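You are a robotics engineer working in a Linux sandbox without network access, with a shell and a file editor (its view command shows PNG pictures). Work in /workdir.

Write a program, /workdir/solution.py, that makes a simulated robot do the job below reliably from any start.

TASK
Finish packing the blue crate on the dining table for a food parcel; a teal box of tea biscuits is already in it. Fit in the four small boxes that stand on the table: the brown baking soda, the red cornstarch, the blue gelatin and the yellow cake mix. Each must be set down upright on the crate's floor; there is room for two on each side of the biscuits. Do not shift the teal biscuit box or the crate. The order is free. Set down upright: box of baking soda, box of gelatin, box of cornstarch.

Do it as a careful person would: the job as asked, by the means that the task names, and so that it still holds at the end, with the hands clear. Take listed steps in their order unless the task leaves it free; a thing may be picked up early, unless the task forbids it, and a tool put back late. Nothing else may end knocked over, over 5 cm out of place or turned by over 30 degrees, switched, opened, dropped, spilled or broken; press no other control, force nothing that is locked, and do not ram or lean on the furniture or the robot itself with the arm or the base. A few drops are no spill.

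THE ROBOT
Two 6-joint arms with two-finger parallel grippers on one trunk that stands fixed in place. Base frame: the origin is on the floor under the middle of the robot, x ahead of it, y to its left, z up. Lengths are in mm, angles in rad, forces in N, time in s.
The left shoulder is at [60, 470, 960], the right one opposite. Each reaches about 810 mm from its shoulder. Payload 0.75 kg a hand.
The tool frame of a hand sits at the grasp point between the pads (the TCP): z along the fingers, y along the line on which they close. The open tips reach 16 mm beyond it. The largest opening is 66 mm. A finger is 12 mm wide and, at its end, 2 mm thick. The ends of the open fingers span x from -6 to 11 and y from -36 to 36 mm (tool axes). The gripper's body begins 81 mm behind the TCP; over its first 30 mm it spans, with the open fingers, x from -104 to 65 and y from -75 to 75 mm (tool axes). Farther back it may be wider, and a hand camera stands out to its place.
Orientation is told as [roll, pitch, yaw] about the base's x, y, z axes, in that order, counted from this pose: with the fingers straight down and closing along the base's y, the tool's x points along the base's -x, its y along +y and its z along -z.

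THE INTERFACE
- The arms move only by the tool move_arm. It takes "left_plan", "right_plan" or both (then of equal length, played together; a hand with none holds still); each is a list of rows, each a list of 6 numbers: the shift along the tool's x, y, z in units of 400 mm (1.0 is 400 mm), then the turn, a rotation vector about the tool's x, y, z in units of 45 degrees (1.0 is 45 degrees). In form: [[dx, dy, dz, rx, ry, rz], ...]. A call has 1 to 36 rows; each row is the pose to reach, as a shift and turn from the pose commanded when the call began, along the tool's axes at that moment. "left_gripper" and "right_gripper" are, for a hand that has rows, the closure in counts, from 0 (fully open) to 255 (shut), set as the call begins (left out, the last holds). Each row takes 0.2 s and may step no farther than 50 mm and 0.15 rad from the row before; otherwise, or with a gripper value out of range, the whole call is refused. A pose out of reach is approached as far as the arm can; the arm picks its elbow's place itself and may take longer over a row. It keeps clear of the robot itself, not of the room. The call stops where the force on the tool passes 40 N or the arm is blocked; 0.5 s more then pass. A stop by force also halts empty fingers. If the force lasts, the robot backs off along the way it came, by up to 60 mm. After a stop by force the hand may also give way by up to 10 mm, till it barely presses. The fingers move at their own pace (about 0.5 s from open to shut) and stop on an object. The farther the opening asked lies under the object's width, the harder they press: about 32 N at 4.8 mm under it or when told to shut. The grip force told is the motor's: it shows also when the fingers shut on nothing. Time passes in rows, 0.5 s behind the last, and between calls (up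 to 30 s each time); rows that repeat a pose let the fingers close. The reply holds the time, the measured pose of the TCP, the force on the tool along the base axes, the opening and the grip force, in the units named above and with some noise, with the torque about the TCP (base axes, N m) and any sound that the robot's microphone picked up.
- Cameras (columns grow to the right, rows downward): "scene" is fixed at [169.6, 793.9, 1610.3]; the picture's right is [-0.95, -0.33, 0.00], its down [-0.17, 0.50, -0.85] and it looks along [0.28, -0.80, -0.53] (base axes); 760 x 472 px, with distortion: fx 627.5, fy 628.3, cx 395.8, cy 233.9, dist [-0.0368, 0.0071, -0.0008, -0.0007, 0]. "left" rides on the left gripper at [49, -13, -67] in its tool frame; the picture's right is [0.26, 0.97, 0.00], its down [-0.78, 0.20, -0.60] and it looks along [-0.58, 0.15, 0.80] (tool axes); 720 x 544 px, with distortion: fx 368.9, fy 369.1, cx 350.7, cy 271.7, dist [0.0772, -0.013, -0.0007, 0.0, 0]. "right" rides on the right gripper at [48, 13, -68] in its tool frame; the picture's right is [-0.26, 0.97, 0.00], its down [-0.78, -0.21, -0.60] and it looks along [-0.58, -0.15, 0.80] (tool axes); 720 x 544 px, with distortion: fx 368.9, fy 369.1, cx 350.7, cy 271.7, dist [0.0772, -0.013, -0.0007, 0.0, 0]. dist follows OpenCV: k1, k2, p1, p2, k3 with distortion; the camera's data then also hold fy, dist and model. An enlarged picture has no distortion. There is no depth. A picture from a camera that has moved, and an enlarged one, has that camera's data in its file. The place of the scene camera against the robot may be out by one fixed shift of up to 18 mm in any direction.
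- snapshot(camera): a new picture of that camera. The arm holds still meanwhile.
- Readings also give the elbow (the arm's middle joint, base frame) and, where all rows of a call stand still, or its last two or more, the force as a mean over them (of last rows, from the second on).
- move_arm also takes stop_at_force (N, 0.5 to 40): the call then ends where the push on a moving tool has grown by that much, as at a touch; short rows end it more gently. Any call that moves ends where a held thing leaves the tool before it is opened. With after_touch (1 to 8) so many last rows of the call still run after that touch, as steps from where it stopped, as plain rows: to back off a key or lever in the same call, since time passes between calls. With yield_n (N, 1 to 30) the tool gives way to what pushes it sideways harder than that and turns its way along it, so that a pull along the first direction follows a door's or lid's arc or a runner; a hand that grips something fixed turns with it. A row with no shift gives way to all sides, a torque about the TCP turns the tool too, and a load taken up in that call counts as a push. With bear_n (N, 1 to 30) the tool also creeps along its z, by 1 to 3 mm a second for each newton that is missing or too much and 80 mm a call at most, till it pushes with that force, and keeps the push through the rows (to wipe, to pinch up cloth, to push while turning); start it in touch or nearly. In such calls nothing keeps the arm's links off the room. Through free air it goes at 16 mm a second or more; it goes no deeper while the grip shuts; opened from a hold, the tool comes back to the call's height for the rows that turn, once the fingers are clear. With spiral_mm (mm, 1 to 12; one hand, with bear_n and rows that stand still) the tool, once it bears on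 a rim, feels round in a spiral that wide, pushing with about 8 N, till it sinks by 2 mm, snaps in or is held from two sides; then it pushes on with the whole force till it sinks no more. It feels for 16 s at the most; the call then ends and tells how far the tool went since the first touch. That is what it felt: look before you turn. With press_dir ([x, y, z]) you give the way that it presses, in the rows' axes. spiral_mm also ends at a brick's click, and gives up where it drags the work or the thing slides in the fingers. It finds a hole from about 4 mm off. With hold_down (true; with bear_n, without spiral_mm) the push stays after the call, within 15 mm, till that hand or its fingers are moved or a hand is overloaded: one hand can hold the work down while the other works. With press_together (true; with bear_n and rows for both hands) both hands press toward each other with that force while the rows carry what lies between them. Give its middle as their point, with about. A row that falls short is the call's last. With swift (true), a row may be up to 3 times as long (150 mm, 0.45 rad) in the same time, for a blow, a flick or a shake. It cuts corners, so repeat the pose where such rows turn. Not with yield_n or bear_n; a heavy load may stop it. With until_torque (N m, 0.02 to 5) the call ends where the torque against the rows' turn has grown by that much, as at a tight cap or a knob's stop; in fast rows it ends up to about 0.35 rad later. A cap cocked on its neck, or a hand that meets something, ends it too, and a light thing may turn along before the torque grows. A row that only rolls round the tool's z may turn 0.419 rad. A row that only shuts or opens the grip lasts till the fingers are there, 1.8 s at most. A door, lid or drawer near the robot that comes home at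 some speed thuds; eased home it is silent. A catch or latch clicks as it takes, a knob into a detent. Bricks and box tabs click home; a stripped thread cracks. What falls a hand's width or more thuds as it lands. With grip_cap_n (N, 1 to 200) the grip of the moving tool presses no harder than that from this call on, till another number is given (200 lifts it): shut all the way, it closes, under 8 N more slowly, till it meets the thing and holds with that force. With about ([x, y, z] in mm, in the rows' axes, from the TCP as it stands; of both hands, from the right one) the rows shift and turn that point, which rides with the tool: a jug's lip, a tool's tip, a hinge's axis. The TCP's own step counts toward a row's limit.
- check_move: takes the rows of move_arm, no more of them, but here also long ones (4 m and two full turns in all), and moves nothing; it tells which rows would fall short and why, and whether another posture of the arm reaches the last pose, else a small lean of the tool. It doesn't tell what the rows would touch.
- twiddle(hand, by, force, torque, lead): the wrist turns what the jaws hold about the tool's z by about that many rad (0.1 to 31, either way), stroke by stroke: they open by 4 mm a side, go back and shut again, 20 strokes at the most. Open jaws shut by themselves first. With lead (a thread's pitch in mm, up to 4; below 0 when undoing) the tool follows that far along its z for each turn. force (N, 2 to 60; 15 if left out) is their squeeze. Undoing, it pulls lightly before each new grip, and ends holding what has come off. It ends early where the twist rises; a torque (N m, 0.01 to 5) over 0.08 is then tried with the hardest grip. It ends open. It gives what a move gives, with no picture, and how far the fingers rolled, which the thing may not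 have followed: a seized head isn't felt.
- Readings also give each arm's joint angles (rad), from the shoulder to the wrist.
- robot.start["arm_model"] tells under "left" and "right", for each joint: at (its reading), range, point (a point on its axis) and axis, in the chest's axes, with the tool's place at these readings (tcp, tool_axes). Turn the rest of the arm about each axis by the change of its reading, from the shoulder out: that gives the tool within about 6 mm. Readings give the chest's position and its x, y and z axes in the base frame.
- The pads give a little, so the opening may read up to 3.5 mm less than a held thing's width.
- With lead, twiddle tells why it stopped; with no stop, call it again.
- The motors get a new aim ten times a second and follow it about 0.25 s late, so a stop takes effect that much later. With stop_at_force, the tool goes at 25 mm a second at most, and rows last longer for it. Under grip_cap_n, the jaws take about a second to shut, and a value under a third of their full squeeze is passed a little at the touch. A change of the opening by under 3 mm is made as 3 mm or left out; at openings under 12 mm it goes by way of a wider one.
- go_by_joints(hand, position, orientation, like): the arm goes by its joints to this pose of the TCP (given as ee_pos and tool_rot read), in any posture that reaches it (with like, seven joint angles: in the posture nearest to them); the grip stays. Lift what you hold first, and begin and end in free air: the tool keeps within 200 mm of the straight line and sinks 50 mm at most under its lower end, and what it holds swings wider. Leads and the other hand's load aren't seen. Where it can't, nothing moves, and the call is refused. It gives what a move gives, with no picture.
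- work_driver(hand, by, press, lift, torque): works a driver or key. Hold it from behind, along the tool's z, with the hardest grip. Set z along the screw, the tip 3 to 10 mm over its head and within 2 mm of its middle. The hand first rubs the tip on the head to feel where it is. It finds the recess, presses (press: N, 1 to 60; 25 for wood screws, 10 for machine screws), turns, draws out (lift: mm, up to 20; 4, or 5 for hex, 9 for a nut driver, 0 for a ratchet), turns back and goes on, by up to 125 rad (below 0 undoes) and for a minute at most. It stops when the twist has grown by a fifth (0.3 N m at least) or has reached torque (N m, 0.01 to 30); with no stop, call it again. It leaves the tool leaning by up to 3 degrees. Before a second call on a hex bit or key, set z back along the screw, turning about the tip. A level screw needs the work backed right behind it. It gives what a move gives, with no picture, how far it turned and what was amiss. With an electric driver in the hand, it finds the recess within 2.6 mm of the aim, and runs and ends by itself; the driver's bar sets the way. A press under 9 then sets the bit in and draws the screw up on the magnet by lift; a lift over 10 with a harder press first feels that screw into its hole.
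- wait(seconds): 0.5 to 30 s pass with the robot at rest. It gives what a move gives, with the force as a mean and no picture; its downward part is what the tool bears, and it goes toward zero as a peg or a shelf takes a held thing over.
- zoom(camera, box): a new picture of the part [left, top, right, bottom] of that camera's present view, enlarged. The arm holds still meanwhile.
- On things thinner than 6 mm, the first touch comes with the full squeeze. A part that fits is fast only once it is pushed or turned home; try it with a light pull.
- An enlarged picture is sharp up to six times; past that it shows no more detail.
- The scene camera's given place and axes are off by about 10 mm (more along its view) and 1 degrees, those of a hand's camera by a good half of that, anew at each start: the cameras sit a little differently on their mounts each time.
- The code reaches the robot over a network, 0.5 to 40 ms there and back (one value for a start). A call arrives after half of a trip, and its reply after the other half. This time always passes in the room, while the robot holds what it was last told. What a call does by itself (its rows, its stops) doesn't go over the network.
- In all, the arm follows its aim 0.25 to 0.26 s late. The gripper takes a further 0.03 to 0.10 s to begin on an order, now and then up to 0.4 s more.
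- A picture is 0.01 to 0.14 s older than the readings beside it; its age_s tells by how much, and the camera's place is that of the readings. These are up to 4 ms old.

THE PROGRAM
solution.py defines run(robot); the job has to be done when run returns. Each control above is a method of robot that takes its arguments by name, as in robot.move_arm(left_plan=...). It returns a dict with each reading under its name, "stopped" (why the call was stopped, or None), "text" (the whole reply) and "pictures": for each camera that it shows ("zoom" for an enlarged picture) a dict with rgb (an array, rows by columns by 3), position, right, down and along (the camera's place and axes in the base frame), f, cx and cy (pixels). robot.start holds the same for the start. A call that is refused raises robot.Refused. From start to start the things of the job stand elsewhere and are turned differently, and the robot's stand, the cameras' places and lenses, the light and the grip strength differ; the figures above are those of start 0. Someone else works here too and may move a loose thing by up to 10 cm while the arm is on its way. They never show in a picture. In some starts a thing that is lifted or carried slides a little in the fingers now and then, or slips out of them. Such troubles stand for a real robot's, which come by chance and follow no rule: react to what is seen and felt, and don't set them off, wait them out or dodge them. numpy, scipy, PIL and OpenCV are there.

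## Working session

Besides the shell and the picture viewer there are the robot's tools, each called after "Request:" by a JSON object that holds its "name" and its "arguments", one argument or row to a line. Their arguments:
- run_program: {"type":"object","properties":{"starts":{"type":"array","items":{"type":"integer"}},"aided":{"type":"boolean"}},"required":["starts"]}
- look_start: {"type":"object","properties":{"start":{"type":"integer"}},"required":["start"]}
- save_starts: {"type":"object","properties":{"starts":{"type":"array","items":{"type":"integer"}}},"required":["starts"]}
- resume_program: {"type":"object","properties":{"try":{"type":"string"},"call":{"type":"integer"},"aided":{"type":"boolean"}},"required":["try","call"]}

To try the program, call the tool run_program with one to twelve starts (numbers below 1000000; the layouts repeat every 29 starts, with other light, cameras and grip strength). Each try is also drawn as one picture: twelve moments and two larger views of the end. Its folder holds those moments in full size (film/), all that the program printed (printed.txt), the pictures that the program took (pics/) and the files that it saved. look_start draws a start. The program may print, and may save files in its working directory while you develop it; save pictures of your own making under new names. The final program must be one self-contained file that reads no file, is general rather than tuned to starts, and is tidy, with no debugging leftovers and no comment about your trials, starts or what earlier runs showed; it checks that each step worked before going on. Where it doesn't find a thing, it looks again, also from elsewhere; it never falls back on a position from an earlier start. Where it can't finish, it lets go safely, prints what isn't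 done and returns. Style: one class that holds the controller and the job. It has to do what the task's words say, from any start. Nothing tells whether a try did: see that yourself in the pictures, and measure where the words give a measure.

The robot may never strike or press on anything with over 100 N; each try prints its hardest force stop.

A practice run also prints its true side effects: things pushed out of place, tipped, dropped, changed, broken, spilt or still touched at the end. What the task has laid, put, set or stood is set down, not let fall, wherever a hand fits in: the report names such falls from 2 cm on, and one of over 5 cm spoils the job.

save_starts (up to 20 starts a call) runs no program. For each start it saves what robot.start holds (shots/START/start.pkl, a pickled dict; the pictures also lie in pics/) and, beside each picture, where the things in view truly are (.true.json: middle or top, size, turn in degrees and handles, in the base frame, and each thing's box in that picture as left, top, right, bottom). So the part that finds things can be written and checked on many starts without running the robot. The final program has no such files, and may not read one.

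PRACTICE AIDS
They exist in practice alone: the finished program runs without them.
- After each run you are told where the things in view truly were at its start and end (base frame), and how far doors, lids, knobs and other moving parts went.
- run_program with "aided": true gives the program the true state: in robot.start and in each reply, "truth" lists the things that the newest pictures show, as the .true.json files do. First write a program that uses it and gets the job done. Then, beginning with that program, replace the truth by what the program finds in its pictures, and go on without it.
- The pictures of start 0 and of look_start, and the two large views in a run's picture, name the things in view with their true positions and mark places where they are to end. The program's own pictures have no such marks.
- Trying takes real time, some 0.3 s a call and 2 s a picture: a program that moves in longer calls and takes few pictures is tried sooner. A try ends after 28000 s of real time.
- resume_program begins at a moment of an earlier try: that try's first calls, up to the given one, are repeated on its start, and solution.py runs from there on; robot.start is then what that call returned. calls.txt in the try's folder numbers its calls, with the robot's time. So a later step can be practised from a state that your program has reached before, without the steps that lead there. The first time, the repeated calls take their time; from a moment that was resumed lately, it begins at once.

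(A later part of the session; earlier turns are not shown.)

```bash
cd /workdir; grep -v "follow\|adopt" runs/009_start0/log.txt | sed 's/: the force on the tool passed.*//' | cut -c1-200 | sed -n 1,110p
```

```text
  1  drive left 11 to [ 336.9  109.5 1128.1] miss [-0.6  0.2  3.9] max 3.9 q [-56.   -1.4  83.8   8.6  66.5 -16.2] bias [ 0.   0.3  0.1  0.1 -0.1 -0.2] F [  9.8 -15.9  10.2] w 66.0
  4  drive left 19 to [ 533.4  320.9 1101.9] miss [-0.6  2.2  0.4] max 2.2 q [ -1.6  19.6  65.3 -42.   87.8  79.6] bias [-0.4  0.4 -0.3  0.8 -0.1 -0.6] F [-21.8  -0.4  -9.2] w 66.0
  6  drive left 16 to [ 350.1  334.2 1132.9] miss [ 0.3  3.9 -0. ] max 3.9 q [ -3.4 -25.2 110.8 -37.   72.3  62.4] bias [-1.2  0.6 -0.5  1.1 -0.2 -0.9] F [13.2  1.1  8.4] w 66.0
  9  drive right 35 to [ 342.2 -154.7 1117.4] miss [-2.4 -0.5 -9.1] max 9.1 q [ 57.5   2.1  81.5 -19.6  82.3  50.9] bias [-0.7 -0.3 -0.9  0.9  0.1 -0.7] F [-3.6 -8.3 -2.2] w 66.0
 11  drive right 21 to [ 539.2 -332.4 1079.8] miss [ 0.9 -1.3  9.6] max 9.6 q [  6.4  20.9  59.7  24.3  89.  -69.4] bias [-0.6  0.  -0.2  0.9 -0.1 -0.2] F [-17.7  -1.8  -7.6] w 66.0
 13  drive right 17 to [ 362.5 -354.2 1117.7] miss [ 0.5  0.8 -1.2] max 1.2 q [ 10.5 -24.  108.8  18.7  68.8 -37.8] bias [-1.1  0.1 -0.4  1.5  0.6 -0.8] F [11.4  1.1  5.6] w 66.0
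 15 CHOOSE  baking soda right lean 72 from [ 763.  -358.3  823.7] 50 to [661.6 -58.8 827.8] -0 packs True cost 10.3 1.2s
 16  drive left 5 to [ 354.5  335.6 1147.9] miss [-1.5 -0.2  0.2] max 1.5 q [  0.5 -28.2 115.2 -47.8  68.   67.7] bias [-1.3  0.7 -0.6  1.2 -0.4 -1. ] F [11.7  0.   8.1] w 66.0
 17  drive right 27 to [ 756.3 -366.3  962. ] miss [  3.5 -12.3   4.6] max 12.3 q [ -5.3  55.9  44.2  75.8  53.1 -90.5] bias [-0.2 -0.3  0.8  1.4  0.1 -0.5] F [-24.6   1.8   1.9] w 66.0
 21  drive right 2 to [ 756.8 -366.5  962.1] miss [-0.3 -1.4  2.5] max 2.5 q [ -4.4  55.9  44.2  75.2  53.6 -89.9] bias [-0.1 -0.1  0.6  1.4  0.2 -0.3] F [-10.9   1.4   2.6] w 66.0
 22  drive right 5 to [ 756.8 -366.5  924.2] miss [-0.4 -0.9 -2.7] max 2.7 q [ -4.4  59.3  45.9  78.9  52.7 -95.3] bias [ 0.  -0.3  0.5  1.1  0.2 -0.2] F [-4.8  0.1  3.9] w 66.0
 23  drive right 1 to [ 756.8 -366.5  924.2] miss [-1.1  1.1 -6.6] max 6.6 q [ -4.1  59.4  45.9  77.5  52.5 -94.6] bias [-0.1 -0.6  0.4  1.9  0.3 -0.7] F [ 5.6 -1.3 -7.2] w 66.0
 24  drive right 1 to [ 756.8 -366.5  924.2] miss [ 0.4 -0.   0.8] max 0.8 q [ -4.3  59.3  45.5  78.9  52.8 -95.3] bias [-0.1 -0.8  0.7  1.6  0.2 -0.6] F [ 2.6  0.5 -7.9] w 66.0
 25  drive right 6 to [ 756.8 -366.5  879.2] miss [ 0.3 -2.5  5.6] max 5.6 q [  -4.6   62.8   46.3   82.3   51.9 -101.3] bias [ 0.1 -0.3  0.4  1.4  0.2 -0.4] F [-23.2   2.5   6. ] w 66.0
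 26  drive right 1 to [ 756.8 -366.5  879.2] miss [-0.5 -0.8  1. ] max 1.0 q [  -4.3   63.1   46.3   81.7   51.7 -101. ] bias [ 0.1 -0.1  0.2  1.6  0.3 -0.3] F [-25.5   1.4   5.9] w 66.0
 29  drive right 1 to [ 756.1 -364.9  879.1] miss [0.9 0.8 1.9] max 1.9 q [  -4.2   63.6   45.7   82.5   52.1 -100.9] bias [ 0.1 -0.3  0.6  1.2  0.2 -0.5] F [-14.4   0.6   4.9] w 66.0
 30  fingers right 0 43.4
   !! 31 move_arm stopped in row 4 (right hand)
 32  drive right 3 to [ 756.9 -363.8  906.5] miss [ -3.    3.9 -15.5] max 16.6 q [ -4.1  62.7  45.8  82.3  52.9 -98. ] bias [ 0.1 -1.6  0.7  0.2  0.  -0.4] F [ 22.5  -0.4 -22.7] w 43.4
   !! 33 move_arm stopped in row 2 (right hand)
   !! 34 move_arm stopped in row 3 (right hand)
   !! 35 move_arm stopped in row 3 (right hand)
   !! 36 move_arm stopped in row 4 (right hand)
 36 TROUBLE the right arm was stopped in row 4 (right hand)
 36  drive right 2 to [ 756.9 -363.8  906.5] miss [ -6.6   1.2 -23.9] max 25.2 q [ -4.1  62.3  47.4  81.5  52.4 -99.3] bias [ 0.1 -1.6  0.7  0.2  0.  -0.4] F [-1.9  0.4 -0.4] w 43.4
 36 LET GO right ['at [ 755.6 -355.1  824.7] yaw 51 tilt 1.8 ']
 37  fingers right 55.0 55.4
 38  drive right 9 to [ 751.8 -362.5  961.6] miss [-1.7 -0.8 19.4] max 19.4 q [ -4.1  53.2  46.7  75.4  54.  -89.4] bias [ 0.1  0.  -0.1 -0.2  0.2  0.4] F [ 2.5  0.1 -9. ] w 55.4
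 39  fingers right 66.0 66.0
 40  drive left 5 to [ 351.6  335.6 1132.4] miss [ 0.5 -0.1 -3.2] max 3.2 q [ -4.6 -24.6 110.6 -35.7  71.6  60.2] bias [-1.3  0.2 -0.6  1.2 -0.6 -0.9] F [-10.4   1.2 -10. ] w 66.0
 41  drive right 26 to [ 362.7 -353.6 1119. ] miss [-3.7 -2.   3. ] max 3.7 q [  9.6 -25.4 109.2  19.9  69.  -39.4] bias [ 0.   1.  -0.4  0.2  0.3  0.4] F [12.   1.7  4.6] w 66.0
 44 CHOOSE  cake mix right lean 64 from [500.5  74.8 823.6] 92 to [ 660.7 -163.5  827.7] -1 packs True cost 10.2 1.3s
 45  drive left 5 to [ 351.7  340.8 1119.1] miss [0.3 0.2 0.5] max 0.5 q [ -9.2 -22.6 107.2 -24.8  74.3  51.6] bias [-1.3  0.2 -0.4  1.  -0.6 -0.9] F [ -9.1   2.  -10.5] w 66.0
 46  drive right 26 to [500.9  65.3 948.5] miss [ 1.9 -1.3 -2. ] max 2.0 q [ 38.5  53.8  46.4  64.   52.9 -83. ] bias [ 0.1  0.8 -0.   1.1  0.3  0.2] F [-18.4 -15.4   1.6] w 66.0
 50  drive right 3 to [500.4  64.8 921.6] miss [-0.3  0.4 -0.4] max 0.4 q [ 38.5  55.2  48.7  67.4  51.4 -87.2] bias [-0.   0.8  0.1  1.3  0.5 -0.1] F [2.3 0.4 5.5] w 66.0
 51  drive right 5 to [500.4  64.8 876.6] miss [-1.1 -0.8 -6.1] max 6.1 q [ 38.4  59.5  50.3  71.9  49.8 -93.9] bias [ 0.   0.5 -0.   1.2  0.5 -0.1] F [5.3 4.1 2.3] w 66.0
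 52  drive right 1 to [500.4  64.8 876.6] miss [-0.7 -1.1 -4.6] max 4.6 q [ 38.4  59.3  50.3  71.5  49.7 -93.9] bias [ 0.   0.3 -0.1  1.3  0.6 -0. ] F [ 2.3  1.4 -6.9] w 66.0
 53  drive right 1 to [500.4  64.8 876.6] miss [-0.   1.6  4.4] max 4.4 q [ 38.4  59.3  49.2  71.8  50.3 -93.6] bias [ 0.1  0.1  0.6  1.2  0.3 -0.2] F [ 2.5  2.  -7.1] w 66.0
 54  drive right 1 to [500.4  64.8 876.6] miss [-0.4 -0.8 -1.7] max 1.7 q [ 38.4  59.1  50.3  71.5  49.7 -94. ] bias [ 0.1  0.1  0.4  1.4  0.4 -0. ] F [20.4 14.7 -8. ] w 66.0
 57  fingers right 0 41.0
 58  drive right 3 to [500.3  63.8 900. ] miss [ -4.6  -0.  -20. ] max 21.4 q [ 38.7  58.6  49.7  69.1  50.4 -90. ] bias [-0.1 -1.6  0.9  1.6  0.3 -0.6] F [ 13.6  10.1 -20.2] w 41.0
   !! 59 move_arm stopped in row 2 (right hand)
   !! 60 move_arm stopped in row 5 (right hand)
   !! 61 move_arm stopped in row 5 (right hand)
   !! 62 move_arm stopped in row 4 (right hand)
 62 TROUBLE the right arm was stopped in row 4 (right hand)
 62  drive right 3 to [500.3  63.8 900. ] miss [ -6.8  -2.8 -23.8] max 25.4 q [ 38.4  58.2  51.4  70.7  50.3 -91.2] bias [-0.1 -1.6  0.9  1.6  0.3 -0.6] F [-4.4 -2.1 -1. ] w 41.0
 62 LET GO right ['at [493.4  70.7 824.9] yaw 92 tilt 2.6 ']
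 63  fingers right 55.0 54.9
 64  drive right 8 to [495.8  61.6 947.4] miss [-3.  -0.5 20.1] max 20.1 q [ 38.4  50.1  50.3  66.5  53.6 -82.5] bias [-0.   0.1 -0.1  0.2  0.3  0.3] F [ 1.7  3.9 -8.4] w 54.9
 65  fingers right 66.0 65.9
 66  drive left 5 to [ 351.7  335.5 1132.5] miss [-0.5  0.1  3. ] max 3.0 q [ -4.4 -25.2 110.3 -36.1  71.7  60.8] bias [-1.4  0.3 -0.1  1.2 -0.8 -1.2] F [12.4 -1.5  8.1] w 66.0
 67  drive right 25 to [ 362.8 -353.7 1118.9] miss [-6.8 -3.1  3.6] max 6.8 q [  8.2 -25.7 109.5  21.7  69.8 -39.9] bias [ 1.   1.3 -0.6 -0.9 -0.3  0.8] F [9.5 2.  3.3] w 65.9
 70 CHOOSE  cake mix right lean 55 from [492.3  69.  823.5] 92 to [ 661.1 -149.4  827.7] -1 packs True cost 10.3 1.4s
 71  drive left 5 to [ 350.1  339.5 1119.1] miss [-0.8  0.8  0.4] max 0.8 q [ -8.9 -22.8 107.3 -25.5  74.8  53.2] bias [-1.5  0.4 -0.2  1.2 -0.8 -1.3] F [-11.2   3.3 -11.4] w 66.0
 72  drive right 26 to [492.6  60.9 938.7] miss [-4.9  6.3 -0.5] max 6.3 q [ 40.8  53.   44.4  51.3  54.5 -72.5] bias [ 0.3  1.  -0.1 -0.1 -0.   0.4] F [-19.1 -17.8   1.3] w 65.9
 76  drive right 3 to [491.8  62.4 919.6] miss [-2.1  1.8  0.9] max 2.1 q [ 40.3  53.9  46.1  53.3  53.3 -75.2] bias [ 0.1  1.   0.3  0.2 -0.2  0.1] F [2.8 2.1 5.5] w 65.9
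 77  drive right 1 to [491.8  62.4 919.6] miss [-1.5 -0.4 -5.5] max 5.5 q [ 40.2  53.9  47.6  54.5  52.5 -76.2] bias [ 0.1  0.8 -0.3 -0.3  0.2  0.4] F [15.1 12.5 -0.5] w 65.9
 78  drive right 1 to [491.8  62.4 919.6] miss [-1.  -0.8 -1.3] max 1.3 q [ 40.1  53.9  46.5  53.4  53.4 -75.4] bias [ 0.1  0.7 -0.1 -0.  -0.1  0.3] F [-0.2  0.6 -6.8] w 65.9
 79  drive right 5 to [491.8  62.4 874.6] miss [1.1 0.3 1.8] max 1.8 q [ 40.1  57.1  48.7  57.2  49.9 -81.3] bias [ 0.2  0.7  0.2  0.2 -0.2  0. ] F [-3.  -2.2  4.8] w 65.9
 82  drive right 1 to [492.9  59.6 874.8] miss [-3.1  1.5 -4.9] max 4.9 q [ 40.   57.2  49.8  58.1  50.  -82.5] bias [ 0.1  0.4  0.  -0.  -0.   0.2] F [23.  18.1 -6.5] w 65.9
 83  drive right 1 to [492.9  59.6 874.8] miss [0.1 0.7 0.6] max 0.7 q [ 39.8  57.2  48.6  57.7  50.6 -81.7] bias [ 0.1  0.2  0.6 -0.  -0.3 -0. ] F [-0.5  1.2 -8.4] w 65.9
 84  fingers right 0 40.7
 85  drive right 3 to [493.2  60.  902.4] miss [ -2.4  -3.7 -23.4] max 24.9 q [ 39.8  56.9  47.9  55.   52.1 -78.9] bias [ 0.1 -1.5  0.6  0.2 -0.2  0.1] F [ 16.9  13.9 -13.7] w 40.7
   !! 86 move_arm stopped in row 2 (right hand)
   !! 87 move_arm stopped in row 5 (right hand)
   !! 88 move_arm stopped in row 4 (right hand)
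   !! 89 move_arm stopped in row 4 (right hand)
 89 TROUBLE the right arm was stopped in row 4 (right hand)
 89  drive right 3 to [493.2  60.  902.4] miss [ -4.3  -3.5 -23.8] max 25.6 q [ 39.8  56.7  48.2  55.1  52.2 -78.5] bias [ 0.1 -1.5  0.6  0.2 -0.2  0.1] F [-2.5 -1.2  0.3] w 40.7
 89 LET GO right ['at [488.9  64.3 824.6] yaw 92 tilt 2.1 ']
 90  fingers right 55.0 54.7
 91  drive right 7 to [490.7  57.7 939.8] miss [-2.3  0.8 18.1] max 18.1 q [ 40.   50.9  44.5  50.7  57.  -70.2] bias [-0.1  0.1  0.1  0.1  0.  -0.1] F [ 1.1  1.7 -8.4] w 54.7
 92  fingers right 66.0 65.7
 93  drive left 5 to [ 351.7  335.5 1132.5] miss [-0.6 -0.3  3. ] max 3.0 q [ -4.3 -25.3 110.4 -36.4  71.5  60.8] bias [-1.7  0.5  0.   1.6 -0.8 -1.7] F [12.1 -0.1  8.6] w 66.0
 94  drive right 25 to [ 362.8 -353.8 1118.9] miss [-3.6 -6.1  0.1] max 6.1 q [  7.4 -25.4 110.1  22.2  69.  -41.3] bias [ 1.6  1.  -0.8 -1.5 -0.   1.5] F [11.9  3.4  4.2] w 65.7
 97 CHOOSE  cake mix right lean 55 from [487.3  63.5 823.4] 92 to [ 661.1 -149.7  827.7] -1 packs True cost 10.1 1.4s
 98  drive left 5 to [ 349.1  338.5 1119.4] miss [-0.8  0.5 -0.1] max 0.8 q [ -9.3 -22.6 107.2 -25.4  75.2  53.6] bias [-1.5  0.7  0.1  1.1 -0.8 -1.2] F [-11.3   2.2 -10.5] w 66.0
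 99  drive right 26 to [487.7  55.4 938.7] miss [-12.3  12.4   2.5] max 12.4 q [ 41.6  50.5  48.5  52.   53.5 -74. ] bias [ 0.2  1.1 -0.4 -0.3  0.5  0.5] F [-18.  -16.2   1. ] w 65.7
103  drive right 2 to [487.7  57.4 938.7] miss [-2.3  1.3  0.5] max 2.3 q [ 40.   51.1  48.1  53.4  54.5 -75.3] bias [ 0.1  1.  -0.2 -0.4  0.2  0.7] F [-20.8 -15.3   0.8] w 65.7
104  drive right 3 to [487.7  57.4 919.6] miss [ 0.7 -1.4 -0.5] max 1.4 q [ 39.8  51.9  50.6  55.   52.3 -77.7] bias [ 0.2  1.2 -0.6 -0.4  0.4  0.7] F [3.  1.8 5.3] w 65.7
105  drive right 1 to [487.7  57.4 919.6] miss [ 0.4 -0.8  1. ] max 1.0 q [ 39.8  51.9  50.   54.8  52.5 -77.7] bias [ 0.3  1.3 -0.6 -0.3  0.5  0.8] F [-21.3 -15.9   1.5] w 65.7
106  drive right 6 to [487.7  57.4 874.6] miss [-2.4  2.9 -0.8] max 2.9 q [ 40.2  56.   51.2  58.1  50.  -82.9] bias [0.1 0.9 0.1 0.1 0.2 0.2] F [1.6 0.6 4.9] w 65.7
107  drive right 1 to [487.7  57.4 874.6] miss [-0.7  0.9 -5.2] max 5.2 q [ 40.   56.2  52.   58.9  49.3 -83.4] bias [-0.   0.4  0.3 -0.   0.3 -0. ] F [22.6 19.8 -7. ] w 65.7
108  drive right 1 to [487.7  57.4 874.6] miss [-2.  -1.7 -1.7] max 2.0 q [ 39.9  55.4  52.7  58.4  49.8 -83.9] bias [-0.   0.5 -0.1  0.3  0.1  0.1] F [20.9 18.4 -7.3] w 65.7
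109  drive right 1 to [487.7  57.4 874.6] miss [2.6 0.9 5.3] max 5.3 q [ 39.8  55.4  52.   59.2  49.3 -83.7] bias [ 0.1  0.6  0.1 -0.1  0.3  0. ] F [ 4.9  2.8 -1.2] w 65.7
110  drive right 1 to [487.7  57.4 874.6] miss [-1.7 -2.4 -3. ] max 3.0 q [ 39.8  55.4  53.1  58.7  49.6 -84.1] bias [ 0.2  0.7 -0.5  0.   0.2  0.3] F [4.2 3.4 1.8] w 65.7
113  drive right 1 to [487.8  54.9 874.8] miss [-2.1  0.9 -3.1] max 3.1 q [ 39.8  55.5  52.8  59.   49.8 -84.2] bias [ 0.1  0.4 -0.4  0.   0.   0.2] F [13.7 10.6 -7.2] w 65.7
114  drive right 1 to [487.8  54.9 874.8] miss [-0.4  0.3 -0.7] max 0.7 q [ 39.7  55.4  52.7  59.   49.6 -84.3] bias [ 0.1  0.2 -0.2 -0.  -0.   0.2] F [ 4.   2.6 -7.3] w 65.7
115  fingers right 0 40.4
116  drive right 3 to [489.   55.3 900.9] miss [ -2.   -2.3 -21.4] max 22.7 q [ 39.7  55.1  51.6  56.9  50.7 -81.3] bias [ 0.2 -1.5  0.2  0.1 -0.   0.2] F [ 18.2  17.1 -22.6] w 40.4
   !! 117 move_arm stopped in row 2 (right hand)
   !! 118 move_arm stopped in row 4 (right hand)
   !! 119 move_arm stopped in row 8 (right hand)
   !! 120 move_arm stopped in row 4 (right hand)
120 TROUBLE the right arm was stopped in row 4 (right hand)
120  drive right 3 to [489.   55.3 900.9] miss [ -3.8  -2.3 -20.8] max 22.4 q [ 39.8  54.9  51.9  56.7  50.8 -80.6] bias [ 0.2 -1.5  0.2  0.1 -0.   0.2] F [-0.6  0.9 -0.4] w 40.6
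120 LET GO right ['at [485.2  60.8 827.7] yaw 92 tilt 1.8 ']
121  fingers right 55.0 55.5
122  drive right 7 to [486.7  54.2 939.6] miss [-1.3  0.4 22.7] max 22.7 q [ 39.9  48.8  48.1  51.8  55.4 -72.1] bias [ 0.1 -0.   0.3  0.3 -0.2 -0.2] F [ 1.2  0.5 -8.9] w 55.5
123  fingers right 66.0 66.0
124  drive left 5 to [ 351.7  335.5 1132.5] miss [-0.  -1.1  1.4] max 1.4 q [ -4.5 -25.2 110.6 -36.4  71.3  60.8] bias [-1.5  0.7  0.1  1.6 -0.7 -1.5] F [12.2 -1.6  9.3] w 66.0
125  drive right 25 to [ 362.9 -353.8 1118.9] miss [-4.3 -2.8  2.3] max 4.3 q [  7.9 -25.4 109.6  22.2  69.3 -41.1] bias [ 1.4  0.8 -0.3 -1.3 -0.5  1.3] F [11.9  2.5  4.9] w 66.0
128 CHOOSE  cake mix right lean 55 from [484.1  59.5 823.4] 91 to [ 661.1 -149.9  827.8] -1 packs True cost 10.2 1.5s
129  drive left 5 to [ 348.3  337.8 1119.6] miss [-0.1  1.2  0.4] max 1.2 q [ -8.8 -22.5 107.2 -26.1  75.5  54.9] bias [-1.6  0.8  0.1  1.3 -0.7 -1.5] F [-10.9   2.3 -10.1] w 66.0
130  drive right 25 to [484.3  51.4 938.7] miss [-8.9  9.   1. ] max 9.0 q [ 41.2  48.3  53.3  53.5  51.  -76. ] bias [ 0.3  1.  -0.3 -0.5  0.3  0.9] F [4.2 1.  4.3] w 66.0
134  drive right 2 to [483.   54.6 938.7] miss [-3.3  1.5  0.7] max 3.3 q [ 40.5  48.7  52.7  53.8  52.  -75.5] bias [ 0.2  0.9 -0.1 -0.2 -0.1  0.6] F [-19.1 -14.8   0.4] w 66.0
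135  drive right 3 to [483.   54.6 919.8] miss [-1.1  0.9  0.7] max 1.1 q [ 40.4  49.9  54.1  55.5  50.2 -78. ] bias [ 0.1  0.8  0.2  0.1 -0.2  0. ] F [-0.1 -0.1  5.7] w 66.0
136  drive right 6 to [483.   54.6 874.8] miss [-0.2  0.   2.1] max 2.1 q [ 40.3  53.1  56.9  60.5  46.8 -85.1] bias [ 0.   0.9 -0.  -0.1 -0.   0. ] F [3.  1.  5.6] w 66.0
139  drive right 1 to [483.6  52.1 875.1] miss [-1.8 -2.2 -4.7] max 4.7 q [ 40.   53.2  57.7  60.8  47.2 -86.3] bias [ 0.1  0.7 -0.5 -0.4 -0.1  0.5] F [14.8 14.3 -4.5] w 66.0
```

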